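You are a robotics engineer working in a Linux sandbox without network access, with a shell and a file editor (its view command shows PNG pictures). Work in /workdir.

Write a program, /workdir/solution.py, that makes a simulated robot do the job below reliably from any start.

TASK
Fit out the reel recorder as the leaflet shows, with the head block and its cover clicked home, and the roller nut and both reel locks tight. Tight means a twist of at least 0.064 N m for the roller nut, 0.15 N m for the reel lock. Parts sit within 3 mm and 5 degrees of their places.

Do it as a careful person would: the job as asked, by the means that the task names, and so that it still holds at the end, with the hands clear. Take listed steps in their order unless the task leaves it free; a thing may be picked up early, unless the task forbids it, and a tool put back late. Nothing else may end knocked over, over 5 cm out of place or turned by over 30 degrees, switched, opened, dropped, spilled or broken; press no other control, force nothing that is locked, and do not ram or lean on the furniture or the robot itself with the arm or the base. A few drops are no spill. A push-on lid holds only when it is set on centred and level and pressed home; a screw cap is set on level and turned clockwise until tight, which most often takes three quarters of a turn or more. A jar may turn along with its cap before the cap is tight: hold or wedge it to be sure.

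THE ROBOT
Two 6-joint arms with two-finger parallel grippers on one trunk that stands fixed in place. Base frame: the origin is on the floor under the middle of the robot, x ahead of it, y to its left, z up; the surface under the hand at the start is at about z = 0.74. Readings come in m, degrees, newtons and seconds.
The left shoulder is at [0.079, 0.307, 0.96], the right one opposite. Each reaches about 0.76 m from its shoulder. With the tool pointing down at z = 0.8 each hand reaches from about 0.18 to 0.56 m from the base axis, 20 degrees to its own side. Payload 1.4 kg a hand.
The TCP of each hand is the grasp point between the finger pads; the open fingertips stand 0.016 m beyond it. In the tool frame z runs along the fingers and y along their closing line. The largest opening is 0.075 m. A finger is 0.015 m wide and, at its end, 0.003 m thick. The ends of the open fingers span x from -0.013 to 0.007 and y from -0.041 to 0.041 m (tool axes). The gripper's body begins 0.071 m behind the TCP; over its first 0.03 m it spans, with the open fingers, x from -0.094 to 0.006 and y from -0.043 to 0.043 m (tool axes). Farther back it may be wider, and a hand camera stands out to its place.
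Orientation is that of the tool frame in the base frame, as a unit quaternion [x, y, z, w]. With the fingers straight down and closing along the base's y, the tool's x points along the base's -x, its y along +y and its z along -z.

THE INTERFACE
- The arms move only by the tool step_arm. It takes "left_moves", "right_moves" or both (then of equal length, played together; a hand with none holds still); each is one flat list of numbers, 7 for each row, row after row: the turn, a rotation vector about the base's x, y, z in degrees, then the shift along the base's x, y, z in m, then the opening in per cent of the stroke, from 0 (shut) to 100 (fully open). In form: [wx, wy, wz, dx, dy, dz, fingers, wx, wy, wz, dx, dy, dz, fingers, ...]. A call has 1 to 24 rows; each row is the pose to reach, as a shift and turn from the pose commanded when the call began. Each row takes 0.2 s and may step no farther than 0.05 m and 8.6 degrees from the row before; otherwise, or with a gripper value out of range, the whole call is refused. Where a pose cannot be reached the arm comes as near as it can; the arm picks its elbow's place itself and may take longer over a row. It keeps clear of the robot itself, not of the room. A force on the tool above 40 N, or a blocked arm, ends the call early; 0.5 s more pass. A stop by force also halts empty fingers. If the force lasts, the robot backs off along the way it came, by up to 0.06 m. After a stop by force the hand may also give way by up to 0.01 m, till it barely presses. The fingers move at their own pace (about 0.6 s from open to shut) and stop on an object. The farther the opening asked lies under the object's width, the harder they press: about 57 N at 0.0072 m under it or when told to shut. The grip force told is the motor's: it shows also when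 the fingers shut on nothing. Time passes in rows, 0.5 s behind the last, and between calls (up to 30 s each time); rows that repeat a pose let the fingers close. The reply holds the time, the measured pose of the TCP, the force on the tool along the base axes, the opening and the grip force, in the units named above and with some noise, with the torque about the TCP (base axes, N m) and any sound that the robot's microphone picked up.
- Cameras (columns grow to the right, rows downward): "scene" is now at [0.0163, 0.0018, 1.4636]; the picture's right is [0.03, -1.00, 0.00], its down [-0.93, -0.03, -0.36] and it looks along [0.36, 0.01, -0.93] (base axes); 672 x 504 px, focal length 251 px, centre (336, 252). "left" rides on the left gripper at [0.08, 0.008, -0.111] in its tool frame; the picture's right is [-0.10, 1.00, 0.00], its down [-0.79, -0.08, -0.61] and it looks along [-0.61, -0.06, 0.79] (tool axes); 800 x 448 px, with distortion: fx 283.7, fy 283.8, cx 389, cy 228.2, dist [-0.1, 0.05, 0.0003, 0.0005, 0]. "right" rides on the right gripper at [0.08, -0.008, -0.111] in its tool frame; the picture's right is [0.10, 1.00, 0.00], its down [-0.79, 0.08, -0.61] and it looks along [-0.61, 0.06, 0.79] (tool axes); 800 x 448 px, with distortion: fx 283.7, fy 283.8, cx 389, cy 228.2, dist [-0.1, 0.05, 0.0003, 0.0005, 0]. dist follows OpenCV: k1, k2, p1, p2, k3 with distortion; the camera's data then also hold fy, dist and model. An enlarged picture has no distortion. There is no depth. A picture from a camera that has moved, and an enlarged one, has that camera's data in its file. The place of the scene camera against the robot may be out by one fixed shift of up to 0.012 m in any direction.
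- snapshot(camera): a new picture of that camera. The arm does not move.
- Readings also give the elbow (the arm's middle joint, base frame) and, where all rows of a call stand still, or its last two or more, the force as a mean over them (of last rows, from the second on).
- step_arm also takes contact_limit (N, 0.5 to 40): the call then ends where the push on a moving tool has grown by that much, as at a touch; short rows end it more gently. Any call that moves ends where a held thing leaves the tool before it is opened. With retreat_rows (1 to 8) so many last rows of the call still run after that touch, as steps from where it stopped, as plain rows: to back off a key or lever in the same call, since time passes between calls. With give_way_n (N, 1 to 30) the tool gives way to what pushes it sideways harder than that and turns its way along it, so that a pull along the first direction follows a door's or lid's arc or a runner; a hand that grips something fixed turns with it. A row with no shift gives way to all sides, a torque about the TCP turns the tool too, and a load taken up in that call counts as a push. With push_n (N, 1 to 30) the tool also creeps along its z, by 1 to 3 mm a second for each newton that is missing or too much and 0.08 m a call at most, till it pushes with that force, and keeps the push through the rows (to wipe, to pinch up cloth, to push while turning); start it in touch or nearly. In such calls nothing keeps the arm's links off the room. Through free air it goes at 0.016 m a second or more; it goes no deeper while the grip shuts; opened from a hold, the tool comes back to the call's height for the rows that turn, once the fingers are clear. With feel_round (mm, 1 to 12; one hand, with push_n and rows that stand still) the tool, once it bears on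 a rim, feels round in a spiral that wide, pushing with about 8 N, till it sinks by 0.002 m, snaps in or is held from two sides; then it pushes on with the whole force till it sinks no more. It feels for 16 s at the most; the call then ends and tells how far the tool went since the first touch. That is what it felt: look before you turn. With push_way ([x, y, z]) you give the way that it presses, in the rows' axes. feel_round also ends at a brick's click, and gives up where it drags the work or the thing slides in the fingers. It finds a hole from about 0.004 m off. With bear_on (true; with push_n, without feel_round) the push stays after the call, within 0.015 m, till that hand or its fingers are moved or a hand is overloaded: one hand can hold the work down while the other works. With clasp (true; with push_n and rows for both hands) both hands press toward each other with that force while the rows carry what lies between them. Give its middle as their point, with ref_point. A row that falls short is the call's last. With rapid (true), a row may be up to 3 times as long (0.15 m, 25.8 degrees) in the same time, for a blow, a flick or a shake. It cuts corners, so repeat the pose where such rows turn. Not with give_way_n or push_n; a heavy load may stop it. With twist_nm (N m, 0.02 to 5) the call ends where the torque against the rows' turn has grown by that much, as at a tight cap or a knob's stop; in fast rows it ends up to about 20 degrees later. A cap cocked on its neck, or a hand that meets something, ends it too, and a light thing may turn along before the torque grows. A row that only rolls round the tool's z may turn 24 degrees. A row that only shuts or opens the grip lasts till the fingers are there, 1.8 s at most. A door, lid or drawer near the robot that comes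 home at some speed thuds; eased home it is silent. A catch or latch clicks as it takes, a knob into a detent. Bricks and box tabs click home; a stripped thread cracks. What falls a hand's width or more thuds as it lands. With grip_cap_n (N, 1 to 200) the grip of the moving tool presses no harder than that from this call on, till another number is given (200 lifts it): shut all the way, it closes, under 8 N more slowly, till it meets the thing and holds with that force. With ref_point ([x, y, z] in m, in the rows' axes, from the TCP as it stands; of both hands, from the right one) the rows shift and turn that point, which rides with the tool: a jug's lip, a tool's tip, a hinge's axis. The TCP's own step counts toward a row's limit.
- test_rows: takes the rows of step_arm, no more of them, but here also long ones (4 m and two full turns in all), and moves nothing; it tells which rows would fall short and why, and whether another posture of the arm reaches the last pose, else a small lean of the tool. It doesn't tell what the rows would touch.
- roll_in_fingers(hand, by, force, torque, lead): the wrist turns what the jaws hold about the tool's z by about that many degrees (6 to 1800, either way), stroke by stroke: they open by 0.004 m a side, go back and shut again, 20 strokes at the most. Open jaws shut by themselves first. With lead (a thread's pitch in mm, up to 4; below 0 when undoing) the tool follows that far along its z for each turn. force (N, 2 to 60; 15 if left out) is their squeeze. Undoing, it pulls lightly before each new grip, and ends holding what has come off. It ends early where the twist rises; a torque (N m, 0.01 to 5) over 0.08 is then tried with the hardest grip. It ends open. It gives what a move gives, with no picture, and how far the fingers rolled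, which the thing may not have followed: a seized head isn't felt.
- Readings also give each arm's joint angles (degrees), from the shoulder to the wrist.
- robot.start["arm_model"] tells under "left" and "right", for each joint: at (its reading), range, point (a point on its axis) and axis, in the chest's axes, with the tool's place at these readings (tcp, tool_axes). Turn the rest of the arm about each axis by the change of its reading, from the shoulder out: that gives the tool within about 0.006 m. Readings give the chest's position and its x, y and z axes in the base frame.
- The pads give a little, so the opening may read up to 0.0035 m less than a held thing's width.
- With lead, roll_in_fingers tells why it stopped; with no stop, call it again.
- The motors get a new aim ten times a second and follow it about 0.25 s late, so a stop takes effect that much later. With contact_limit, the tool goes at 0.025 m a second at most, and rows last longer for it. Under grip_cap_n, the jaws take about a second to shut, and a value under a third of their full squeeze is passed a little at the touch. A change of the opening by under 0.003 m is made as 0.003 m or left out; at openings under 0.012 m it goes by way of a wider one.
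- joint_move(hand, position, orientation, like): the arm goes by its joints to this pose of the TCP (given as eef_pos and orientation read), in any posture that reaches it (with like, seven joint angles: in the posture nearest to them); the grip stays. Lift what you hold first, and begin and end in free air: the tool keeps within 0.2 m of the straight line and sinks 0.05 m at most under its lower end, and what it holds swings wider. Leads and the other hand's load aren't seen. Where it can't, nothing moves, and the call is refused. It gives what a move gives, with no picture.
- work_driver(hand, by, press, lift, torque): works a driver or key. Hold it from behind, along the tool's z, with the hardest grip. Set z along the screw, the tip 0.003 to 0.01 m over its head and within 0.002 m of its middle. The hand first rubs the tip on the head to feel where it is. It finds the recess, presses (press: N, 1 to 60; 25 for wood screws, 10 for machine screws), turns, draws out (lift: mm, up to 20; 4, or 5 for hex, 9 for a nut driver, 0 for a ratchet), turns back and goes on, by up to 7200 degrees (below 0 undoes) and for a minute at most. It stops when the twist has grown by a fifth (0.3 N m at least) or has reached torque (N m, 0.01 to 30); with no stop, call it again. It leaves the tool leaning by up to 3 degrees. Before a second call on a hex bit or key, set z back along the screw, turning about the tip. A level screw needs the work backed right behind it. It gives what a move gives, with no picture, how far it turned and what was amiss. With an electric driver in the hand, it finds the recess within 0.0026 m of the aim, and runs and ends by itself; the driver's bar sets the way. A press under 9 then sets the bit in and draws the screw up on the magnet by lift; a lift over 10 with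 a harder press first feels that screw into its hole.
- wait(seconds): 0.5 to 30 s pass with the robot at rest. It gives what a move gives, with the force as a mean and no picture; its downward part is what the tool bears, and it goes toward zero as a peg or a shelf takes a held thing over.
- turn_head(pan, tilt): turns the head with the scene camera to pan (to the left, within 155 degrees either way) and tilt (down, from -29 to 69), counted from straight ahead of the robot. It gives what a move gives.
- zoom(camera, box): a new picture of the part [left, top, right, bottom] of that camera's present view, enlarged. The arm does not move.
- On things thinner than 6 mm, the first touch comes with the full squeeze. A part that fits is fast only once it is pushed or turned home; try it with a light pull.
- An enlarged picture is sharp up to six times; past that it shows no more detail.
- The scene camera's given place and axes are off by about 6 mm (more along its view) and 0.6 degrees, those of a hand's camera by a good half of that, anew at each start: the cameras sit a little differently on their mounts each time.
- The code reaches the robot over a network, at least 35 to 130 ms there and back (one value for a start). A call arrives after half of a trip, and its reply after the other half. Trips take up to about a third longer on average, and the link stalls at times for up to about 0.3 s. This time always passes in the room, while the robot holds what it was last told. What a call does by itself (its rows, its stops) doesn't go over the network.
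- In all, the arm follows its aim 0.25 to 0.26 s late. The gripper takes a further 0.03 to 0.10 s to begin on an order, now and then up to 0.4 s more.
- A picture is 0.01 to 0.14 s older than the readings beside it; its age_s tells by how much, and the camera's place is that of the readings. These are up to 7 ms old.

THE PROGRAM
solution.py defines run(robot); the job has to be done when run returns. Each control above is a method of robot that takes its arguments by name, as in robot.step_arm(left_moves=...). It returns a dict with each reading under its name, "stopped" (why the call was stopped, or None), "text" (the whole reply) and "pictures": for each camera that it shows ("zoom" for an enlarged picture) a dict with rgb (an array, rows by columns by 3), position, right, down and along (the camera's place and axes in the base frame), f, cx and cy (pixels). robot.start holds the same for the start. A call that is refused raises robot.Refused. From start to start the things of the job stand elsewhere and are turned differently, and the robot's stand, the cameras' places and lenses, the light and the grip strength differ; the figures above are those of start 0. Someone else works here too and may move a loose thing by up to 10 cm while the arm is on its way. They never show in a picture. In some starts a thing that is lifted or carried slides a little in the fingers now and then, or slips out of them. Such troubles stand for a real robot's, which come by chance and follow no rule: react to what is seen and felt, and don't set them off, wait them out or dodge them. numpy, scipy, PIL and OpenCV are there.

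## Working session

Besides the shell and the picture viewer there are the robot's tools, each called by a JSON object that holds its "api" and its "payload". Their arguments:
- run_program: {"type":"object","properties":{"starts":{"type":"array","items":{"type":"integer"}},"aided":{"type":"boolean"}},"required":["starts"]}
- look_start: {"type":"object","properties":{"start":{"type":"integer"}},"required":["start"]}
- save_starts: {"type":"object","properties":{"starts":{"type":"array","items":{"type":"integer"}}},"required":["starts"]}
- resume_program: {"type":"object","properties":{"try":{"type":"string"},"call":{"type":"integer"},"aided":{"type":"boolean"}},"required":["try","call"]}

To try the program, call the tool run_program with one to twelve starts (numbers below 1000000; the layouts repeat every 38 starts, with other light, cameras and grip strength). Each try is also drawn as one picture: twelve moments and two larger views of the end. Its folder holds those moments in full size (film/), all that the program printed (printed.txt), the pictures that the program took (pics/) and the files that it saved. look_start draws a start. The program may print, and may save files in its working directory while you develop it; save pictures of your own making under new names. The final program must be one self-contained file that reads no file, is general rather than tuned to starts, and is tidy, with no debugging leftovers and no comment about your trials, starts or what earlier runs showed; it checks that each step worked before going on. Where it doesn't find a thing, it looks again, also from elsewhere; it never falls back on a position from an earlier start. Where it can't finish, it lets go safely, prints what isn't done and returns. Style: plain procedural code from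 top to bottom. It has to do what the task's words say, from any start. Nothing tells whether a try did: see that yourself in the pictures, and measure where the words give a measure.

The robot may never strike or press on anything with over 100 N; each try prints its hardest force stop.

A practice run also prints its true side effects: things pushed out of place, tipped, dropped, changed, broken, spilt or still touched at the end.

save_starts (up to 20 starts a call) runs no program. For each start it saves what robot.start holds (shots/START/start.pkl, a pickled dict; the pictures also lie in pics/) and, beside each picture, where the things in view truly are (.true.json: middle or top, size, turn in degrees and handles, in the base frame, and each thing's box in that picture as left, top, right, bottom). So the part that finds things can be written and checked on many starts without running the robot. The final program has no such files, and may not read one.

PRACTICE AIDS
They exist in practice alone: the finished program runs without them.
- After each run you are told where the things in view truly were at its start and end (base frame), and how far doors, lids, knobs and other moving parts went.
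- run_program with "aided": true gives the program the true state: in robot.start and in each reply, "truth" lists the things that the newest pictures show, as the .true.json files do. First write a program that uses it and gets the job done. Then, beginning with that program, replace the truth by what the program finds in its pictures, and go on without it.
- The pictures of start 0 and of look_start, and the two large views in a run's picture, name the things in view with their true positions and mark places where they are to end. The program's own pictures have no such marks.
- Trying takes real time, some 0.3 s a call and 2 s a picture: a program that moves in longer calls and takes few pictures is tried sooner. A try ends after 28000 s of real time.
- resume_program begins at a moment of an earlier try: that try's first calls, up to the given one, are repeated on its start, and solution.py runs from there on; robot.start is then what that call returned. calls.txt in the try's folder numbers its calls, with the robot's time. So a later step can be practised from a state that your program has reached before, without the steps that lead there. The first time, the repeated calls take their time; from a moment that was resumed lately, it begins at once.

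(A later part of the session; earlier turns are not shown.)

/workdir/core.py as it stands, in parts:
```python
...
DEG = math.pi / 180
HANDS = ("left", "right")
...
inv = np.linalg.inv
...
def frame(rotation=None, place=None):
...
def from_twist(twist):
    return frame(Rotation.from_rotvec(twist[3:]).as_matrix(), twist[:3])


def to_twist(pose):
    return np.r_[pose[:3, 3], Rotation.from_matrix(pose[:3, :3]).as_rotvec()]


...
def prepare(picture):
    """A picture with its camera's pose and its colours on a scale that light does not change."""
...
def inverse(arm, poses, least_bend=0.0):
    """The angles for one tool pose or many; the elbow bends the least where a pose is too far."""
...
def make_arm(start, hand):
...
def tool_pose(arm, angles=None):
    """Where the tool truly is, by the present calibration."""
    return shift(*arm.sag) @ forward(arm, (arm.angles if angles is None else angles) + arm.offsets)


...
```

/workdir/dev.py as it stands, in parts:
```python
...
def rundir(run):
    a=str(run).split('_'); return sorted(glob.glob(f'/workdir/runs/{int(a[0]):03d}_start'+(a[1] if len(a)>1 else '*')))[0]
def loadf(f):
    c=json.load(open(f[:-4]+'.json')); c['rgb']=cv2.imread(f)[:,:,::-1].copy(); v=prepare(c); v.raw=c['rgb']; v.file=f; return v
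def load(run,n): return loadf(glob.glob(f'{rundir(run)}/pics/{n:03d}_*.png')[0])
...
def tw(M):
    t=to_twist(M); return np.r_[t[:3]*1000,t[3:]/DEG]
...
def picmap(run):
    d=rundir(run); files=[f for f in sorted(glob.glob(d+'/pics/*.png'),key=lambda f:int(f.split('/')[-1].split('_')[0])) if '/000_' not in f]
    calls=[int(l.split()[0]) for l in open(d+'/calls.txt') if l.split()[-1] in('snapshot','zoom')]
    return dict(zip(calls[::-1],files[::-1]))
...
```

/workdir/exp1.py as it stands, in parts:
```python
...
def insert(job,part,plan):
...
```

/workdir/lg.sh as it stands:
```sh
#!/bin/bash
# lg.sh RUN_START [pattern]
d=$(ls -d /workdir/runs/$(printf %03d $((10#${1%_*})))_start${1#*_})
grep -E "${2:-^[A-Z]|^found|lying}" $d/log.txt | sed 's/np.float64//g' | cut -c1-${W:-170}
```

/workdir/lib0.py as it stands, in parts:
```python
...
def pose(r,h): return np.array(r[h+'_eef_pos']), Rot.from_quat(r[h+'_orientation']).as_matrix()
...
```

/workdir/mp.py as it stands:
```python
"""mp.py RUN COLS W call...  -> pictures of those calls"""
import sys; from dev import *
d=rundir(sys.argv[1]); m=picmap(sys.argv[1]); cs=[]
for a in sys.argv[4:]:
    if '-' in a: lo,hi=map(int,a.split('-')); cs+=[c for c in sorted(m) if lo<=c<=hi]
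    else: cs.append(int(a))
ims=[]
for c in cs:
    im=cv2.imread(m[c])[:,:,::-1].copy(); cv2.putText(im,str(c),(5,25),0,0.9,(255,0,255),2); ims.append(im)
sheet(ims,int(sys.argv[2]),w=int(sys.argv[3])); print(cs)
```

```bash
cd /workdir && W=130 ./lg.sh 20_41 'PLAN|CONTACT|FITTED|STEP|lined|  press|lying|STROKES' | awk '/STEP blue/{p=1} p' | head -90
```

```text
STEP blue reel True call 810 t 1167.8 cpu 70
PLAN reel lock right 48 14.2 False call 810
  lying reel lock [(0.95)] 163 match 0.55 [-3.44  2.97 -1.63  0.31  0.35  0.  ] z 0.7384
  lying reel lock [(0.64)] 406 match 0.56 [ 0.22 -0.46 -0.6  -0.89  0.45 -0.  ] z 0.7378
  lined up 3 roll -16
CONTACT reel lock [ 4.21  1.07  0.14  1.5  -0.7   3.13]
  lined up 7 roll -15
CONTACT reel lock [-0.19  0.54  1.02  0.83 -0.05  1.27]
CONTACT reel lock [-0.5   0.73 -0.81  0.7   0.04  1.03]
  lined up 4 roll -14
CONTACT reel lock [-0.48  0.04 -1.31  1.46 -0.4   1.19]
CONTACT reel lock [ 1.1  -0.2  -2.97  1.29 -0.33  1.14]
  press 6 [-1.01 -4.28  3.28 -1.13  0.4   0.02] False
STROKES right 6 200 10.7
FITTED reel lock 0.16 372 [-1.2   1.42 -2.52 -0.17  0.23  0.  ] False
PLAN reel lock left 24 5.0 False call 938
  lying reel lock [(0.9)] 199 match 0.81 [-2.71 -0.21 -0.93  0.17  0.08 -0.  ] z 0.7391
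  lying reel lock [(0.78)] 387 match 0.19 [-0.51 -0.2   0.14  0.22 -0.21  0.  ] z 0.7392
  lined up 7 roll -18
CONTACT reel lock [ 2.93 -3.68  6.95 -1.65 -0.07  0.85]
  lined up 7 roll -17
CONTACT reel lock [ 3.36 -3.44  6.77 -1.43  0.01  0.37]
  lined up 7 roll -17
CONTACT reel lock [ 3.08 -4.01  6.71 -1.84  0.27  0.08]
  lined up 7 roll -18
CONTACT reel lock [ 3.58 -3.78  6.86 -1.36  0.23  0.55]
PLAN reel lock right 12 5.0 False call 1129
  lying reel lock [(0.92)] 210 match 0.68 [-2.13 -2.06  4.91 -0.4  -0.35  0.  ] z 0.7449
  lying reel lock [(0.91)] 425 match 0.54 [ 1.45  1.35  0.72 -0.18 -0.46  0.  ] z 0.7456
  lined up 6 roll -62
CONTACT reel lock [ 3.61 -0.96  1.74  0.01 -0.91  0.21]
  lined up 7 roll -61
CONTACT reel lock [-0.86 -0.58 -0.02  0.59  0.33 -0.62]
CONTACT reel lock [-0.8  -0.54  0.06  0.53  0.46 -0.66]
  lined up 7 roll -64
CONTACT reel lock [-0.01 -1.7  -5.51  0.16  0.28  2.33]
  press 6 [ 0.58 -0.07 -0.97  0.3   0.11  0.06] False
STROKES right 6 200 10.7
FITTED reel lock 0.94 320 [-0.61 -0.13  8.11 -0.39 -0.88  0.  ] False
FITTED reel lock 0.95 301 [-0.37 -0.19  1.01 -0.12 -0.46 -0.  ] False
STEP reel lock True call 1349 t 2057.4 cpu 212
PLAN reel lock left None 58.6 True call 1349
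  lying reel lock [(0.53)] 19 match 0.91 [ 9.24 -0.17  0.03  0.01  0.    0.  ] z 0.74
  lying reel lock [(0.0)] 31 match 0.03 [ 0.  0.  0. -0.  0.  0.] z 0.74
STEP reel lock False call 1714 t 2563.5 cpu 281
```

```bash
cd /workdir && W=130 ./lg.sh 20_50 'PLAN|CONTACT|FITTED|STEP|lined|  press|STROKES' | awk '/STEP reel lock/{p=1} p' | awk 'NR<28 || /PLAN|FITTED|STEP/' | head -60; for s in 54 55; do echo == $s; W=130 ./lg.sh 20_$s 'PLAN|CONTACT|FITTED|STEP|lined|  press|STROKES' | awk '/STEP reel lock/{p=1} p' | head -45 | paste - - | cut -c1-200; done
```

```text
STEP reel lock True call 889 t 1441.0 cpu 79
PLAN reel lock right 6 3.1 False call 889
  lined up 7 roll -73
CONTACT reel lock [ 0.47 -0.44  2.28 -0.03 -1.09 -0.19]
  lined up 7 roll -73
CONTACT reel lock [-1.69 -1.26 -0.18  0.46 -1.66 -0.34]
  lined up 7 roll -73
CONTACT reel lock [-1.52 -1.51 -0.63  0.88 -0.81 -0.97]
  lined up 7 roll -72
CONTACT reel lock [-1.85 -1.44 -0.59  1.08 -1.33 -1.5 ]
  lined up 7 roll -75
CONTACT reel lock [-2.45 -1.55 -0.7   0.52 -0.41  1.28]
  lined up 3 roll -72
CONTACT reel lock [ 1.82 -0.14  2.69 -0.57 -0.92 -2.01]
  lined up 7 roll -73
CONTACT reel lock [-2.13 -0.91 -0.42 -0.25 -0.73 -0.65]
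  lined up 7 roll -74
CONTACT reel lock [-1.23 -1.7  -0.82  0.34 -0.98 -0.19]
  lined up 7 roll -74
  lined up 4 roll -72
CONTACT reel lock [ 2.82 -0.29  2.13 -0.25 -1.22 -2.01]
  lined up 7 roll -74
CONTACT reel lock [-4.77 -1.06  0.12 -0.61 -0.39  0.05]
  lined up 7 roll -74
CONTACT reel lock [-2.51 -1.5  -0.42 -0.02 -1.15  0.28]
  lined up 7 roll -75
CONTACT reel lock [-2.07 -1.21 -0.4   0.49 -1.98  0.97]
PLAN reel lock right 0 3.1 False call 1482
PLAN reel lock right 0 3.2 False call 2106
PLAN reel lock right 0 3.3 False call 2531
PLAN reel lock right 0 3.5 False call 3221
PLAN reel lock right 0 3.8 False call 3904
PLAN reel lock right 0 4.2 False call 4616
PLAN reel lock right 0 4.7 False call 5320
PLAN reel lock right -18 5.4 False call 6030
FITTED reel lock 0.9 336 [-0.19 -0.06 10.54 -0.62 -0.37  0.  ] False
FITTED reel lock 0.91 328 [-0.33 -0.01  2.56 -0.49 -0.32 -0.  ] False
STEP reel lock True call 6356 t 8427.8 cpu 378
== 54
STEP reel lock True call 851 t 1334.2 cpu 93	PLAN reel lock right -18 8.8 False call 851
  lined up 4 roll -85	CONTACT reel lock [ 3.04 -0.25  0.93 -0.08 -0.35 -2.21]
  lined up 7 roll -87	CONTACT reel lock [-1.81 -0.96  0.09  0.01 -0.78 -0.12]
  lined up 7 roll -86	CONTACT reel lock [-1.57 -1.15  0.2   0.15 -0.97 -1.  ]
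  lined up 7 roll -86	CONTACT reel lock [-1.75 -0.76 -0.03  0.24 -1.4  -1.  ]
  lined up 7 roll -85	CONTACT reel lock [-1.68 -1.15  0.18  0.54 -1.39 -2.54]
  lined up 3 roll -85	CONTACT reel lock [ 3.47 -1.03  1.04  0.2  -0.94 -2.01]
  lined up 7 roll -86	CONTACT reel lock [-1.75 -1.28  0.21  0.6  -0.62 -0.93]
  lined up 7 roll -86	CONTACT reel lock [-1.53 -1.    0.14  1.04 -1.07 -0.61]
  lined up 7 roll -85	CONTACT reel lock [-1.9  -1.59 -0.08  0.45 -1.07 -1.68]
  lined up 7 roll -84	CONTACT reel lock [-1.38 -1.28  0.04  1.41 -0.88 -2.84]
  lined up 4 roll -83	CONTACT reel lock [ 2.99 -1.3   1.23  0.43 -0.55 -3.58]
  lined up 7 roll -86	CONTACT reel lock [-1.77 -0.88 -0.03  1.03 -0.67 -0.44]
  lined up 7 roll -85	CONTACT reel lock [-2.21 -1.38 -0.09  1.2  -0.83 -1.74]
  lined up 7 roll -84	CONTACT reel lock [-1.7  -1.31 -0.03  1.02 -0.94 -2.82]
  lined up 7 roll -83	CONTACT reel lock [-1.97 -1.43 -0.12  1.24 -1.39 -3.03]
  lined up 3 roll -84	CONTACT reel lock [ 3.37 -0.22  1.09  0.91 -0.45 -2.2 ]
  lined up 7 roll -85	CONTACT reel lock [-1.64 -2.96  0.19  0.51  0.2  -1.15]
  lined up 7 roll -86	CONTACT reel lock [-2.3  -3.62 -0.01  0.1  -0.29 -0.41]
  lined up 7 roll -86	CONTACT reel lock [-1.89 -2.42  0.13  0.95 -0.59 -0.73]
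  lined up 7 roll -85	CONTACT reel lock [-1.5  -0.82 -0.    1.05 -0.73 -1.13]
PLAN reel lock right -18 9.5 False call 1469	  lined up 6 roll -86
CONTACT reel lock [ 1.18 -0.65 -4.38  0.01 -0.34 -1.07]	
== 55
STEP reel lock True call 1053 t 1566.0 cpu 93	PLAN reel lock left 42 8.8 False call 1053
  lined up 2 roll 22	CONTACT reel lock [ 3.66 -1.21  0.65  0.44  0.21  1.94]
  lined up 4 roll 23	CONTACT reel lock [ 0.3  -0.57 -0.03  1.1   0.52  0.58]
CONTACT reel lock [ 0.52 -1.22 -0.16  0.78  0.35  0.57]	  lined up 4 roll 25
CONTACT reel lock [ 0.18 -0.7  -0.2   1.23 -0.09 -0.81]	CONTACT reel lock [ 0.34 -1.2  -0.21  0.99 -0.18 -0.8 ]
  lined up 5 roll 24	CONTACT reel lock [ 0.42 -0.57 -0.19  1.49  0.17 -0.31]
CONTACT reel lock [ 0.68 -1.22 -0.11  1.17 -0.01 -0.29]	  lined up 4 roll 25
CONTACT reel lock [-0.3  -0.83 -0.27  1.48 -0.04 -1.37]	CONTACT reel lock [-0.13 -1.29 -0.24  1.3  -0.13 -1.37]
  lined up 2 roll 23	CONTACT reel lock [ 4.62 -0.97  0.3   1.   -0.55  1.37]
  lined up 7 roll 24	CONTACT reel lock [ 0.33 -1.1  -0.11  1.39  0.22 -0.23]
CONTACT reel lock [ 0.51 -1.6  -0.09  1.24  0.14 -0.23]	  lined up 7 roll 23
CONTACT reel lock [ 0.49 -1.04 -0.14  1.63  0.6   0.48]	CONTACT reel lock [ 0.68 -1.61 -0.14  1.38  0.5   0.49]
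  lined up 7 roll 25	CONTACT reel lock [-0.01 -1.01 -0.15  1.68  0.1  -1.05]
CONTACT reel lock [ 0.1  -1.88 -0.5   1.3  -0.06 -1.09]	  lined up 7 roll 26
CONTACT reel lock [ 0.31 -0.53 -0.31  1.79 -0.32 -1.55]	CONTACT reel lock [-1.1   1.56 -5.87  2.45  0.1  -1.58]
  press 6 [-0.28  1.97 -0.01  0.57 -0.25  0.05] False	STROKES left 0 200 10.0
FITTED reel lock 0.94 330 [-0.43 -0.35  9.37  0.54 -0.44 -0.  ] False	FITTED reel lock 0.9 320 [-0.33 -0.56  1.94  0.7  -0.82 -0.  ] False
STEP reel lock True call 1429 t 2130.9 cpu 118	
```

```bash
cd /workdir && awk '/^STEP reel lock/{c++} c==1' runs/020_start54/log.txt | grep -v '^  pic' | sed 's/np.float64//g; s/ op .*//' | awk '/^CONTACT/{c++} c==1' | cut -c1-140 | head -84
```

```text
CONTACT reel lock [ 3.04 -0.25  0.93 -0.08 -0.35 -2.21]
[891 t1386 r send4] p [395.53 -53.95 867.71] lag [ 0.22 -1.42 -0.77  0.27 -0.3   0.07] F [-0.4, -1.3, -3.0]
  settle 0 [ 2.13  5.48 -1.24  0.55 -0.17  2.35]
[892 t1387 r send5] p [397.84 -48.96 866.5 ] lag [-0.06 -0.19 -0.19 -0.41 -0.85 -0.82] F [0.1, -0.1, -0.4]
  settle 1 [-0.5  -0.12 -0.02 -0.24 -0.07  1.02]
  deck 0.64 411 [-1.68  0.11  0.14  0.17 -0.24  0.04] [0.1  0.09 0.23 0.18 0.15 0.05]
  settle 0 [ 0.19 -2.63  1.57 -0.4  -0.34  0.9 ]
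[894 t1389 r send5] p [396.9  -50.21 866.63] lag [ 0.08  0.01 -0.43 -0.05  1.06  0.51] F [-0.8, -0.2, 0.0]
  settle 1 [ 1.34  0.43  1.3  -0.64  0.12  2.97]
[895 t1390 r send5] p [397.74 -49.26 866.71] lag [-0.01 -0.13 -0.17 -0.02  0.83 -0.72] F [-0.4, -0.9, -0.4]
  settle 2 [ 0.62 -0.37  1.22 -0.18 -0.24  1.22]
[896 t1392 r send5] p [397.74 -49.16 866.81] lag [-0.01 -0.14 -0.14 -0.    1.01 -0.95] F [0.5, 0.5, -0.6]
  settle 3 [ 0.64 -0.45  1.12 -0.2  -0.23  1.22]
  deck 0.65 408 [-1.49  0.14  0.21  0.12 -0.24  0.1 ] [0.1  0.1  0.23 0.17 0.16 0.05]
  settle 0 [ 0.41 -2.58  1.22 -0.37 -0.13  1.16]
[898 t1394 r send5] p [397.59 -51.08 867.45] lag [ 0.09 -0.04 -0.4  -0.13  0.99  0.37] F [-3.8, -5.2, -1.8]
  settle 1 [ 0.83  1.5   0.49 -0.24  0.54  3.03]
[899 t1395 r send6] p [398.73 -49.23 867.34] lag [-0.02 -0.12 -0.18  0.13 -0.63 -0.66] F [0.0, -0.1, 0.0]
  settle 2 [-0.19 -0.27  0.61  0.14  0.08  0.86]
  deck 0.66 404 [-1.59  0.06  0.19  0.18 -0.26  0.05] [0.11 0.09 0.23 0.19 0.15 0.05]
  settle 0 [-0.87 -1.82  0.45 -0.08  0.07  0.75]
[901 t1397 r send5] p [398.63 -49.83 867.84] lag [ 0.07 -0.   -0.39  0.81  0.61  0.64] F [1.3, -0.5, -1.1]
  settle 1 [-0.21  0.54  0.16  0.2   0.06  1.02]
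  deck 0.66 403 [-1.31  0.01  0.28  0.2  -0.31 -0.01] [0.1  0.1  0.21 0.17 0.15 0.05]
  settle 0 [-0.58 -1.54  0.37 -0.01  0.04  0.85]
[903 t1399 r send5] p [397.69 -50.96 867.85] lag [ 0.09 -0.02 -0.41 -0.04  0.68  0.5 ] F [-2.0, -2.7, -1.3]
  settle 1 [ 0.46  1.2   0.33 -0.24  0.39  2.66]
[904 t1400 r send5] p [398.64 -49.84 867.53] lag [ 0.07 -0.15 -0.14  0.06 -0.54 -0.57] F [0.8, 1.1, 0.2]
  settle 2 [-0.41  0.06  0.65 -0.02 -0.07  1.12]
  deck 0.65 406 [-1.66  0.36  0.02  0.14 -0.26  0.02] [0.1  0.1  0.21 0.18 0.14 0.05]
  settle 0 [-0.34 -1.58  0.42 -0.15  0.08  1.06]
[906 t1402 r send5] p [397.78 -50.27 867.45] lag [ 0.04 -0.01 -0.42 -0.04  0.73  0.46] F [-0.8, -2.4, -0.1]
  settle 1 [ 0.81  0.84  0.35 -0.3   0.39  2.59]
[907 t1404 r send5] p [399.03 -49.73 867.74] lag [ 0.09 -0.09 -0.17  0.    0.03 -0.54] F [0.2, -0.6, 0.4]
  settle 2 [-0.28  0.49  0.06  0.08  0.04  0.99]
  deck 0.66 405 [-1.61  0.36  0.03  0.14 -0.23  0.06] [0.1  0.1  0.22 0.17 0.15 0.05]
  settle 0 [-0.42 -1.77  0.23 -0.07  0.09  0.92]
[909 t1405 r send5] p [398.44 -50.44 867.83] lag [ 0.14  0.04 -0.45  0.66  0.74 -0.02] F [-0.4, -0.9, -1.5]
  settle 1 [ 0.42  1.25 -0.05  0.3  -0.07  1.08]
[910 t1407 r send5] p [399.4  -49.21 867.62] lag [ 0.02 -0.16 -0.14  0.13 -0.68 -0.53] F [1.3, 1.2, 0.4]
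  settle 2 [-0.5   0.02  0.16  0.47 -0.34 -0.22]
  deck 0.64 409 [-1.21  0.48  0.19  0.05 -0.24 -0.02] [0.11 0.1  0.21 0.19 0.14 0.05]
  settle 0 [-0.5  -2.1   0.27  0.3  -0.22 -0.36]
[912 t1409 r send5] p [397.97 -50.86 867.74] lag [ 0.09 -0.01 -0.4  -0.11  0.78  0.49] F [-2.3, -3.0, -0.8]
  settle 1 [0.91 1.1  0.14 0.02 0.2  1.88]
[913 t1410 r send5] p [398.93 -49.81 867.63] lag [ 0.01 -0.14 -0.19  0.08  0.03 -0.67] F [0.3, 0.4, 0.0]
  settle 2 [ 0.03  0.14  0.25  0.38 -0.14  0.23]
  deck 0.64 410 [-1.13  0.78  0.31  0.12 -0.21 -0.02] [0.11 0.1  0.2  0.18 0.13 0.05]
  lined up 7 roll -87
[915 t1412 r send6] p [397.83 -49.62 863.42] lag [-0.05  1.52 -0.43 -0.01 -0.1  -0.07] F [-3.8, -5.8, 1.4]
[916 t1414 r send5] p [397.04 -49.73 862.4 ] lag [ 0.03  2.2   1.25 -0.14 -2.54  0.  ] F [-2.4, -2.6, 7.0]
  deck 0.68 405 [-1.97 -1.42 -1.18 -0.24 -0.22  0.07] [0.1  0.09 0.19 0.17 0.13 0.05]
  held 0.84 365 [-0.02  0.2   1.   -0.16 -0.27 -0.  ]
```

```bash
cd /workdir && cat dev.py | head -50; ls runs/020_start54/*.pkl; ls runs/020_start54/pics | sed -n '600,604p'; tail -3 runs/020_start54/calls.txt; sed -n '905,909p' runs/020_start54/calls.txt
```

```text
import sys,glob,json,pickle,time
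sys.path.insert(0,'/workdir')
from core import *
np.set_printoptions(precision=2,suppress=True,linewidth=200)
def rundir(run):
    a=str(run).split('_'); return sorted(glob.glob(f'/workdir/runs/{int(a[0]):03d}_start'+(a[1] if len(a)>1 else '*')))[0]
def loadf(f):
    c=json.load(open(f[:-4]+'.json')); c['rgb']=cv2.imread(f)[:,:,::-1].copy(); v=prepare(c); v.raw=c['rgb']; v.file=f; return v
def load(run,n): return loadf(glob.glob(f'{rundir(run)}/pics/{n:03d}_*.png')[0])
def draw(view,shape,pose,blockers=(),im=None,col=(255,0,0),sp=3):
    im=np.clip(view.rgb,0,255).astype('u1') if im is None else im
    e=outline(view,shape,pose,blockers,sp)
    for u,n in zip(e.spots,e.normals): cv2.circle(im,(int(u[0]*16),int(u[1]*16)),10,col,-1,cv2.LINE_AA,4)
    return im
def sheet(ims,cols=2,out='/workdir/tmp/m.png',w=None):
    if w: ims=[cv2.resize(i,(w,int(i.shape[0]*w/i.shape[1])),interpolation=cv2.INTER_AREA) for i in ims]
    h=max(i.shape[0] for i in ims); W=max(i.shape[1] for i in ims); S=np.zeros((h*((len(ims)+cols-1)//cols),W*cols,3),'u1')
    for j,i in enumerate(ims): S[(j//cols)*h:(j//cols)*h+i.shape[0],(j%cols)*W:(j%cols)*W+i.shape[1]]=i
    cv2.imwrite(out,S[:,:,::-1])
def tw(M):
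    t=to_twist(M); return np.r_[t[:3]*1000,t[3:]/DEG]
def readpose(r,h): return frame(Rotation.from_quat(r[h+'_orientation']).as_matrix(),r[h+'_eef_pos'])
def picmap(run):
    d=rundir(run); files=[f for f in sorted(glob.glob(d+'/pics/*.png'),key=lambda f:int(f.split('/')[-1].split('_')[0])) if '/000_' not in f]
    calls=[int(l.split()[0]) for l in open(d+'/calls.txt') if l.split()[-1] in('snapshot','zoom')]
    return dict(zip(calls[::-1],files[::-1]))
def loadc(run,c): return loadf(picmap(run)[c])
runs/020_start54/job_1652.pkl
runs/020_start54/job_225.pkl
runs/020_start54/job_285.pkl
runs/020_start54/job_373.pkl
runs/020_start54/job_424.pkl
runs/020_start54/job_575.pkl
runs/020_start54/job_639.pkl
runs/020_start54/job_714.pkl
runs/020_start54/job_851.pkl
runs/020_start54/job_96.pkl
265_zoom.png
271_left.json
271_left.png
272_zoom.json
272_zoom.png
1652 2390.7 s zoom
1653 2395.1 s step_arm
1654 2399.1 s step_arm
905 1400.4 s snapshot
906 1402.1 s step_arm
907 1403.6 s step_arm
908 1403.7 s snapshot
909 1405.4 s step_arm
```

```bash
cd /workdir && python3 - <<'EOF'
from dev import *
import re
job=SimpleNamespace(**pickle.load(open('runs/020_start54/job_1652.pkl','rb')))
arm=job.arms[1]
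log=open('runs/020_start54/log.txt').read()
m=picmap('20_54')
for c in (893,897,900,902,905,908,911,914,917):
    if c not in m: continue
    v=loadf(m[c]); T=v.pose@inv(arm.given_mount)
    a=inverse(arm,T)
    p=re.search(r'\[%d t\d+ r send\d+\] p \[([^\]]*)\]'%(c-1),log).group(1)
    print(c,tool_pose(arm,a)[:3,3]*1000,p,a/DEG,json.load(open(m[c][:-4]+'.json')).get('age_s'))
print(json.load(open(m[908][:-4]+'.json')))
print(tw(arm.given_mount)); print(arm.offsets/DEG,arm.sag)
for s in (38,39,41,42,43,50,54,55):
    j=pickle.load(open(sorted(glob.glob(f'runs/020_start{s}/job_*.pkl'))[0],'rb')); print(s,[tw(a.given_mount) for a in j['arms']])
EOF
```

```text
893 [398.3  -47.38 866.25] 397.84 -48.96 866.5  [ 49.04  36.66  73.55  69.62  15.98 -86.4 ] 0.036
897 [398.24 -47.47 866.64] 397.74 -49.16 866.81 [ 49.09  36.66  73.51  69.67  16.12 -86.15] 0.023
900 [399.39 -47.87 867.45] 398.73 -49.23 867.34 [ 49.07  36.65  73.48  69.67  16.51 -86.54] 0.036
902 [398.99 -48.4  867.69] 398.63 -49.83 867.84 [ 49.09  36.63  73.49  69.81  16.58 -86.36] 0.042
905 [399.17 -48.04 867.27] 398.64 -49.84 867.53 [ 49.06  36.72  73.4   69.75  16.48 -86.18] 0.032
908 [399.33 -47.84 867.44] 399.03 -49.73 867.74 [ 49.08  36.71  73.38  69.75  16.52 -86.34] 0.036
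911 [399.63 -47.84 867.5 ] 399.4  -49.21 867.62 [ 49.02  36.64  73.46  69.86  16.45 -87.68] 0.049
914 [399.65 -48.05 867.87] 398.93 -49.81 867.63 [ 49.02  36.65  73.37  69.93  16.48 -87.2 ] 0.029
917 [397.38 -48.   862.23] 397.04 -49.73 862.4  [ 49.16  37.38  73.41  69.96  16.19 -87.13] 0.042
{'position': [0.4335, -0.0761, 0.9927], 'right': [-0.6295, -0.777, 0.0075], 'down': [-0.7228, 0.589, 0.3612], 'along': [-0.2851, 0.2221, -0.9324], 'f': 283.7, 'cx': 389.0, 'cy': 228.2, 'fy': 283.8, 'dist': [-0.1, 0.05, 0.0003, 0.0005, 0], 'model': 'radial', 'age_s': 0.036}
[  80.57   -6.99 -110.23  -30.56  -27.65   81.05]
[ 0.4   0.03  0.72 -0.71  1.57 -2.28] [ 0. -0.  0.]
38 [array([  79.93,    7.27, -112.78,  -28.64,  -31.39,   91.78]), array([  80.15,   -7.18, -109.72,  -30.74,  -27.75,   81.15])]
39 [array([  81.18,    7.89, -112.83,  -28.43,  -31.47,   91.73]), array([  79.96,   -9.08, -110.04,  -30.55,  -27.76,   81.14])]
41 [array([  80.02,    7.55, -112.48,  -28.42,  -31.33,   91.84]), array([  80.85,   -7.09, -110.15,  -30.5 ,  -27.58,   81.13])]
42 [array([  80.28,    7.22, -112.46,  -28.41,  -31.23,   91.76]), array([  79.56,   -7.55, -110.31,  -30.6 ,  -27.6 ,   81.2 ])]
43 [array([  80.61,    8.38, -112.44,  -28.33,  -31.45,   91.72]), array([  80.88,   -8.35, -110.5 ,  -30.45,  -27.71,   81.11])]
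50 [array([  79.95,    7.61, -112.78,  -28.51,  -31.34,   91.84]), array([  80.44,   -6.68, -109.97,  -30.61,  -27.69,   81.05])]
54 [array([  80.06,    7.88, -112.18,  -28.33,  -31.44,   91.71]), array([  80.57,   -6.99, -110.23,  -30.56,  -27.65,   81.05])]
55 [array([  79.7 ,    7.47, -112.35,  -28.56,  -31.25,   91.69]), array([  80.71,   -7.08, -109.97,  -30.66,  -27.6 ,   81.1 ])]
```

```bash
cd /workdir && cat > tmp/gm.py <<'EOF'
import sys; sys.path.insert(0,'/workdir')
from dev import *
import re
for s in sys.argv[1:]:
    d=rundir(s); log=open(d+'/log.txt').read(); m=picmap(s)
    P={int(a):(h,np.array(b.split(),float)) for a,h,b in re.findall(r'\[(\d+) t\d+ (.) send\d+\] p \[([^\]]*)\]',log)}
    ends=sorted(int(f.split('_')[-1][:-4]) for f in glob.glob(d+'/job_*.pkl'))
    print(s)
    for lo,hi in zip([44]+ends,ends):
        job=SimpleNamespace(**pickle.load(open(f'{d}/job_{hi}.pkl','rb'))); res=[]
        for c in m:
            if lo<c<=hi and c-1 in P and 'zoom' not in m[c] and 'scene' not in m[c]:
                h,p=P[c-1]; arm=job.arms[h=='r']
                if arm.hand not in m[c]: continue
                j=json.load(open(m[c][:-4]+'.json')); C=frame(Rotation.from_matrix(np.array([j['right'],j['down'],j['along']]).T).as_matrix(),j['position'])
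                T=tool_pose(arm,inverse(arm,C@inv(arm.given_mount)))
                res.append((h,T[:3,:3].T@(T[:3,3]*1000-p)))
        if res: print('  ',res[-1][0],len(res),np.median([r[1] for r in res if r[0]==res[-1][0]],0),np.std([r[1] for r in res if r[0]==res[-1][0]],0))
    print('  TCP in camera frame',[inv(a.given_mount)[:3,3]*1000 for a in job.arms])
EOF
python3 tmp/gm.py 20_54 20_39 20_50
```

```text
20_54
   l 7 [ 0.43 -0.22 -0.19] [0.22 0.15 0.14]
   r 8 [ 0.25 -0.38 -0.03] [0.15 0.17 0.14]
   l 9 [-0.19  0.57 -0.19] [0.13 0.23 0.11]
   r 17 [-1.03 -1.23  0.07] [0.11 0.14 0.16]
   l 6 [-0.17 -0.21  0.04] [0.14 0.09 0.12]
   r 9 [ 0.15 -0.25  0.05] [0.15 0.15 0.11]
   r 9 [-0.11 -0.18  0.11] [0.1  0.1  0.16]
   l 12 [-0.07 -0.09 -0.32] [0.09 0.16 0.19]
   l 6 [ 0.4  -0.17 -0.17] [0.14 0.11 0.06]
   r 175 [-0.76 -1.56 -0.11] [0.16 0.16 0.15]
  TCP in camera frame [array([  0.2 ,  -5.02, 137.95]), array([ -1.02,  -3.42, 136.67])]
20_39
   r 9 [-0.65  0.69  0.09] [0.19 0.15 0.09]
   l 17 [-0.89 -0.12 -0.08] [0.16 0.11 0.19]
   l 7 [-0.82 -0.49  0.13] [0.07 0.11 0.17]
   r 10 [0.2  0.03 0.09] [0.19 0.15 0.12]
   l 9 [-0.91 -0.56  0.07] [0.18 0.16 0.09]
   r 10 [ 0.82  0.03 -0.16] [0.14 0.11 0.19]
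   r 16 [ 1.8   0.74 -0.39] [0.11 0.12 0.09]
   l 18 [-0.56 -0.46  0.08] [0.1  0.13 0.18]
   r 9 [0.24 0.02 0.06] [0.11 0.14 0.08]
   l 13 [-1.53 -0.66  0.23] [0.18 0.12 0.09]
  TCP in camera frame [array([  0.21,  -4.71, 139.15]), array([  1.35,  -3.75, 136.27])]
20_50
   l 7 [ 0.53 -0.19  0.08] [0.16 0.17 0.14]
   r 14 [-0.8  -1.3   0.26] [0.11 0.18 0.15]
   l 11 [0.16 0.05 0.16] [0.13 0.2  0.17]
   r 13 [-1.11 -0.99 -0.07] [0.11 0.11 0.1 ]
   l 6 [ 0.12 -0.11  0.1 ] [0.14 0.15 0.14]
   r 7 [-0.16 -0.5   0.24] [0.21 0.09 0.16]
   r 16 [ 0.38 -0.08 -0.01] [0.11 0.09 0.17]
   l 25 [-0.44  0.11  0.35] [0.13 0.19 0.17]
   l 11 [-0.47 -0.15  0.37] [0.16 0.12 0.16]
   r 1369 [-1.31 -2.12 -0.31] [0.41 0.27 0.25]
  TCP in camera frame [array([  0.13,  -5.57, 138.34]), array([ -1.33,  -3.51, 136.36])]
```

```bash
cd /workdir && python3 - <<'EOF'
from dev import *
S=[pickle.load(open(f'shots/{i}/start.pkl','rb')) for i in range(20)]
print(S[0].keys()); print(S[0]['arm_model']['left']); print(S[1]['arm_model']['left']['at'],S[1]['left_joint angles'])
for h in HANDS:
    arms=[make_arm(s,h) for s in S]
    G=np.array([to_twist(a.given_mount) for a in arms]); mean=from_twist(G.mean(0))
    print(h,'mount std',G.std(0)*[1e3,1e3,1e3,57,57,57], 'mean',tw(mean))
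    za=np.array([a.zero for a in arms])/DEG
    zb=np.array([inverse(a,prepare(s['pictures'][h]).pose@inv(mean))-a.scale*np.delete(s[h+'_joint angles'],2) for a,s in zip(arms,S)])/DEG
    zc=np.array([a.angles-a.scale*np.delete(s[h+'_joint angles'],2) for a,s in zip(arms,S)])/DEG
    print(' zero from tcp',za.mean(0),za.std(0)); print(' zero from tcp(j)',zc.mean(0),zc.std(0)); print(' zero from cam',zb.mean(0),zb.std(0))
    print(' lengths',np.array([a.lengths for a in arms]).mean(0)*1000,np.array([a.lengths for a in arms]).std(0)*1000,'tip',np.array([a.tip for a in arms]).mean(0)*1000,np.array([a.tip for a in arms]).std(0)*1000,'base',np.array([a.base for a in arms]).std(0)*1000)
EOF
```

```text
dict_keys(['stopped', 'text', 'clock', 'left_eef_pos', 'left_orientation', 'left_ft_force', 'left_ft_torque', 'left_opening', 'left_grip_force', 'left_joint angles', 'left_elbow', 'right_eef_pos', 'right_orientation', 'right_ft_force', 'right_ft_torque', 'right_opening', 'right_grip_force', 'right_joint angles', 'right_elbow', 'chest position', 'chest axes', 'head pan, tilt', 'pictures', 'arm_model'])
{'at': [-21.82, 6.37, 0.01, 96.54, 78.23, 90.46, -21.18], 'range': [[-148.0, 173.0], [-88.0, 118.0], [0.0, 0.0], [2.0, 175.0], [-88.0, 88.0], [2.0, 178.0], [-118.0, 118.0]], 'point': [[0.06, 0.3, -0.0409], [0.0786, 0.3074, 0.0], [0.0786, 0.3074, 0.0], [0.1057, 0.3183, 0.2624], [0.3399, 0.4121, 0.2662], [0.3752, 0.4262, 0.1914], [0.3378, 0.4115, 0.1569]], 'axis': [[0.0, 0.0, -1.0], [-0.3718, 0.9283, 0.0], [0.0, 0.0, 0.0], [-0.3718, 0.9283, 0.0], [-0.3718, 0.9283, 0.0], [0.9282, 0.3717, -0.0198], [0.0214, -0.0001, 0.9998]], 'slides': [False, False, False, False, False, False, False], 'tcp': [0.291, 0.4111, 0.0268], 'tool_axes': [[-0.9997, -0.0111, 0.0214], [-0.0111, 0.9999, 0.0003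], [-0.0214, 0.0001, -0.9998]]}
[-22.95, 6.28, 0.01, 96.55, 77.95, 90.41, -22.29] [-22.9, 6.3, 0.0, 96.6, 77.9, 90.4, -22.3]
left mount std [0.39 0.45 0.37 0.08 0.07 0.07] mean [  80.52    7.92 -112.34  -28.47  -31.36   91.75]
 zero from tcp [ -0.04   0.02 -13.78  13.77  89.99   0.  ] [0.04 0.05 0.06 0.06 0.04 0.05]
 zero from tcp(j) [ -0.04   0.02 -13.79  13.77  89.99  -0.  ] [0.05 0.05 0.08 0.07 0.04 0.05]
 zero from cam [ -0.04   0.02 -13.78  13.77  89.99  -0.  ] [0.07 0.11 0.16 0.09 0.05 0.08]
 lengths [ 20.   264.   252.24  74.  ] [0.03 0.03 0.04 0.03] tip [ 44.01  -0.   166.29] [0.03 0.04 0.04] base [0.12 0.11 0.1 ]
right mount std [0.86 0.57 0.77 0.04 0.04 0.06] mean [  80.3    -8.05 -110.01  -30.58  -27.7    81.13]
 zero from tcp [ -0.01  -0.04 -13.71  13.74 -89.99  -0.01] [0.04 0.06 0.07 0.05 0.05 0.05]
 zero from tcp(j) [ -0.    -0.04 -13.72  13.74 -89.99  -0.02] [0.04 0.05 0.07 0.05 0.05 0.06]
 zero from cam [  0.    -0.03 -13.73  13.74 -89.99  -0.01] [0.12 0.17 0.23 0.19 0.05 0.12]
 lengths [ 20.01 264.   252.25  74.  ] [0.03 0.02 0.04 0.03] tip [ 44.    -0.01 166.29] [0.04 0.04 0.03] base [0.12 0.11 0.1 ]
```

```bash
cd /workdir && awk '/^STEP blue/{p=1} /^STROKES right 6/{if(p)exit} p' runs/020_start41/log.txt | sed 's/np.float64//g; s/ op .*//' | awk '/^CONTACT/{c++} c>=3' | grep -v "settle\|  deck" | cut -c1-150 | tail -32
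```

```text
CONTACT reel lock [-0.5   0.73 -0.81  0.7   0.04  1.03]
[893 t1311 r send5] p [457.9  -61.68 864.06] lag [ 0.06 -1.2  -1.12  0.54  0.2   0.03] F [0.6, 0.3, -3.5]
[894 t1312 r send5] p [458.6  -61.2  863.65] lag [ 0.02  1.03 -0.17 -1.21 -0.03  0.71] F [-0.8, -0.8, 2.2]
[895 t1314 r send5] p [460.41 -60.71 865.42] lag [ 0.09 -0.1  -0.13 -0.74  0.04  0.56] F [1.5, 0.7, -0.1]
[896 t1316 r send5] p [459.94 -59.9  865.73] lag [-0.06 -0.11 -0.17 -0.02 -0.72 -0.59] F [-1.2, -0.9, 0.0]
  pic 290 (call 897) snapshot {'camera': 'right'}
[898 t1317 r send5] p [459.62 -60.69 865.05] lag [ 0.   -0.14 -0.17  0.61  0.76  0.05] F [1.1, 0.9, -1.0]
  pic 291 (call 899) snapshot {'camera': 'right'}
[900 t1319 r send5] p [460.01 -61.41 864.72] lag [-0.02 -0.16 -0.21  0.05  0.46  0.4 ] F [2.5, 1.4, -0.6]
[901 t1321 r send5] p [459.61 -60.61 864.92] lag [-0.05 -0.15 -0.14  0.02  0.12  0.39] F [-0.1, 0.1, 0.2]
[902 t1322 r send5] p [459.62 -60.41 864.92] lag [-0.07 -0.15 -0.15  0.   -0.04 -0.86] F [0.9, 1.0, -0.4]
  pic 292 (call 903) snapshot {'camera': 'right'}
[904 t1324 r send5] p [460.11 -62.39 866.51] lag [ 0.11 -1.41 -0.17  0.76  0.81  0.03] F [3.8, 2.0, -4.0]
  pic 293 (call 905) snapshot {'camera': 'right'}
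  lined up 4 roll -14
[906 t1326 r send5] p [459.37 -63.1  862.54] lag [ 0.01  1.23 -0.2  -0.   -0.02  0.03] F [-3.3, -1.6, 3.2]
[907 t1328 r send5] p [458.95 -63.79 861.15] lag [0.06 2.17 1.47 2.38 0.88 0.02] F [0.8, 0.1, 6.3]
  pic 294 (call 908) snapshot {'camera': 'right'}
  pic 295 (call 909) zoom {'camera': 'right', 'box': [309, 140, 478, 235]}
  held 0.76 354 [ 0.39 -1.79 -0.19 -0.66  0.23  0.  ]
CONTACT reel lock [-0.48  0.04 -1.31  1.46 -0.4   1.19]
[910 t1330 r send5] p [458.55 -62.62 859.75] lag [-0.21  4.07  2.65  5.64  1.91 -0.18] F [-1.9, -1.9, 13.6]
  pic 296 (call 911) snapshot {'camera': 'right'}
  pic 297 (call 912) zoom {'camera': 'right', 'box': [309, 140, 478, 235]}
  held 0.73 365 [ 0.15 -0.1   0.06 -0.01  0.1  -0.  ]
CONTACT reel lock [ 1.1  -0.2  -2.97  1.29 -0.33  1.14]
[913 t1332 r send6] p [462.36 -60.77 862.29] lag [-0.34  0.67  1.27  1.28 -0.2  -0.62] F [3.3, 1.4, 4.0]
[914 t1334 r send5] p [461.74 -61.07 860.6 ] lag [-0.08  2.96  2.08  4.43  1.26 -0.08] F [-0.3, 0.1, 10.9]
  press 6 [-1.01 -4.28  3.28 -1.13  0.4   0.02] False
[915 t1335 r send5] p [462.68 -60.57 862.57] lag [-0.01  0.19  0.03  1.36  0.19 -0.08] F [-1.8, -0.1, 1.0]
[917 t1337 r send3] p [462.17 -60.56 862.39] lag [-0.02  0.03 -0.02 -0.11  0.02  0.02] F [-0.5, -0.3, 0.2]
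[918 t1339 r send6] p [461.46 -60.26 895.44] lag [-0.07 -1.32 -1.38  1.3   0.   -0.03] F [-0.9, -1.0, -4.9]
```

```bash
cd /workdir && python3 mp.py 20_41 3 520 908 909 912 924 925 2>&1 | tail -1; python3 - <<'EOF'
from dev import *
m=picmap('20_41'); print([c for c in sorted(m) if 900<c<945])
EOF
```

```text
KeyError: 924
[903, 905, 908, 909, 911, 912, 922, 923, 926, 927, 928, 929, 930, 931, 932, 933, 934, 935, 936, 937, 938, 941, 942]
```

```bash
cd /workdir && python3 mp.py 20_41 2 640 909 912 922 923
```

```text
[909, 912, 922, 923]
```

View /workdir/tmp/m.png

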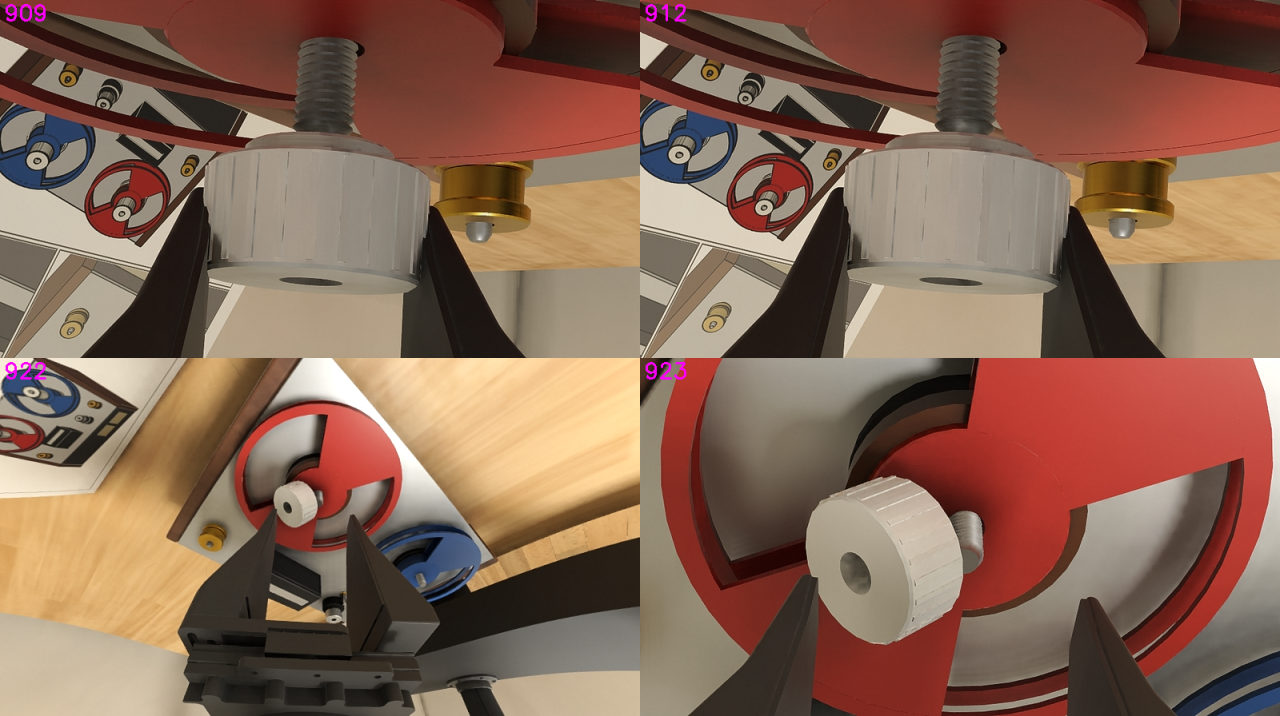

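```bash
cd /workdir && f() { sed 's/np.float64//g; s/ op \([0-9.]*\) .*stopped/ op \1 stopped/; s/; the commanded.*//' | grep -v "settle\|  deck" | cut -c1-170; }; grep -B9 -A12 "^\[407 " runs/020_start42/log.txt | f; echo; grep -B3 -A12 "^\[307 " runs/020_start43/log.txt | f | grep -v "pic"; echo;  W=150 ./lg.sh 20_43 'PLAN|CONTACT|FITTED|STEP|lined|  press' | awk '/PLAN head block/{p=1} /STEP head block/{p=0} p'
```

```text
  pic 156 (call 402) zoom {'camera': 'left', 'box': [286, 102, 483, 212]}
FITTED pinch roller 0.92 249 [ 0.14  0.02  0.16 -1.19 -0.14  0.  ] False
STEP pinch roller True call 402 t 549.1 cpu 71
PLAN roller nut left 0 5.0 False call 402
travel left 0.17 0 0.01 [  -8.06   74.93   10.71   91.22    0.57 -112.6 ]
[403 t555 l send17] p [591.52 183.8  805.07] lag [ 0.34  2.08 -3.24  2.12  0.38 -0.62] F [-11.7, 0.9, 0.3] op 37.8  
  pic 157 (call 405) snapshot {'camera': 'left'}
  pic 158 (call 406) zoom {'camera': 'left', 'box': [235, 98, 528, 261]}
  lying roller nut [(0.92)] 173 match 0.5 [-6.97  4.93  5.85 -0.23 -0.12  0.  ] z 0.7458
[407 t558 l send5] p [595.66 181.24 780.58] lag [-0.26  4.46 -7.06  2.36 -0.88 -0.52] F [-9.1, 1.8, -0.2] op 37.8 stopped in row 5 (left hand): the force on the tool pass
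[408 t560 l send5] p [598.46 183.05 775.45] lag [-0.02  1.24 -4.09  1.82 -0.35 -0.58] F [10.0, -1.1, -0.9] op 37.8  
[409 t562 l send5] p [598.52 182.36 786.36] lag [ 0.02  0.55 -3.42  1.24  0.7  -0.35] F [12.3, -1.5, -0.6] op 37.8  
[410 t563 l send5] p [594.13 183.36 768.08] lag [ 0.    1.5  -3.05  1.06  0.77 -0.68] F [-3.3, 1.0, 0.0] op 37.8  
[411 t565 l send6] p [592.13 182.97 769.44] lag [ 0.07  0.14 -3.93  1.77  0.87 -0.32] F [-4.5, 0.6, -2.5] op 37.8  
[412 t567 l send6] p [594.28 183.86 774.63] lag [-0.1   0.54 -3.62  1.68  0.07 -0.68] F [-6.5, 1.5, -1.5] op 37.8  
[413 t568 l send5] p [595.21 183.16 774.69] lag [ 0.02  0.44 -3.39  1.15  0.79 -0.68] F [5.3, -0.3, -1.6] op 37.8  

  press 26 [-0.47 -3.93 -2.34 -1.04  0.51 -0.13] False
[306 t419 l send5] p [402.34 132.03 835.8 ] lag [ 0.14  8.98  5.39 -3.35  7.7   0.13] F [2.1, -1.6, 34.6] op 24.9  
  press 32 [-0.94 -4.14 -2.83 -1.01  0.49 -0.1 ] False
[307 t421 l send5] p [406.37 129.61 841.88] lag [ 0.18 11.4   6.5  -3.37  9.14  0.14] F [0.3, -0.4, 4.3] op 24.9 stopped in row 5 (left hand): the arm was blocked
  press 38 [ 1.41  0.5   3.31  0.32 -0.11 -0.14] False
[308 t423 l send5] p [407.26 130.4  842.29] lag [ 0.09  0.4   0.25 -0.23  0.25  0.03] F [2.4, -2.2, 5.2] op 24.9  
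[310 t425 l send3] p [405.78 131.02 841.72] lag [ 0.04  0.01 -0.18 -0.11  0.02  0.01] F [-1.6, 0.3, 1.0] op 44.0  
[311 t426 l bearings0] p [405.89 130.71 841.84] lag [ 0.02  0.05 -0.04  0.09 -0.02 -0.01] F [0.2, 0.1, -0.6] op 44.0  
[312 t427 l send6] p [405.34 130.69 876.65] lag [ 0.06 -1.42 -0.94  0.53  0.03 -0.02] F [-0.3, -0.2, -3.8] op 44.0  
FITTED head block 0.79 451 [-0.41  0.03  0.69 -0.31 -0.49 -0.05] True
STEP head block True call 315 t 428.3 cpu 55
PLAN head cover right None 18.7 True call 315
travel left 0 0 0.002 [75.75 -1.11 90.48 93.2   0.79 -1.63]

PLAN head block left 36 12.2 True call 202
PLAN head block left 0 1.6 False call 227
  lined up 4 roll 59
CONTACT head block [ 3.55  0.79  4.69 -0.09 -0.85 -0.08]
  lined up 3 roll 58
CONTACT head block [  1.13  -0.56 -10.07  -1.01   1.35   0.32]
  press 8 [ 1.45  0.93 -1.1   0.18 -0.07 -0.12] False
  press 14 [ 2.55 -0.2  -2.41 -0.01 -0.07 -0.28] False
  press 20 [ 2.84  0.03 -4.06 -0.05 -0.08 -0.29] True
FITTED head block 0.77 461 [-0.78  0.02  4.83  0.04 -2.27  0.09] True
  press 8 [ 1.37  0.08  3.45  0.01  0.03 -0.12] False
  press 14 [ 0.65  0.02  3.22 -0.05  0.11 -0.07] False
  press 20 [-0.16 -1.21  1.82 -0.35  0.24 -0.03] False
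  press 26 [-0.47 -3.93 -2.34 -1.04  0.51 -0.13] False
  press 32 [-0.94 -4.14 -2.83 -1.01  0.49 -0.1 ] False
  press 38 [ 1.41  0.5   3.31  0.32 -0.11 -0.14] False
FITTED head block 0.79 451 [-0.41  0.03  0.69 -0.31 -0.49 -0.05] True
```

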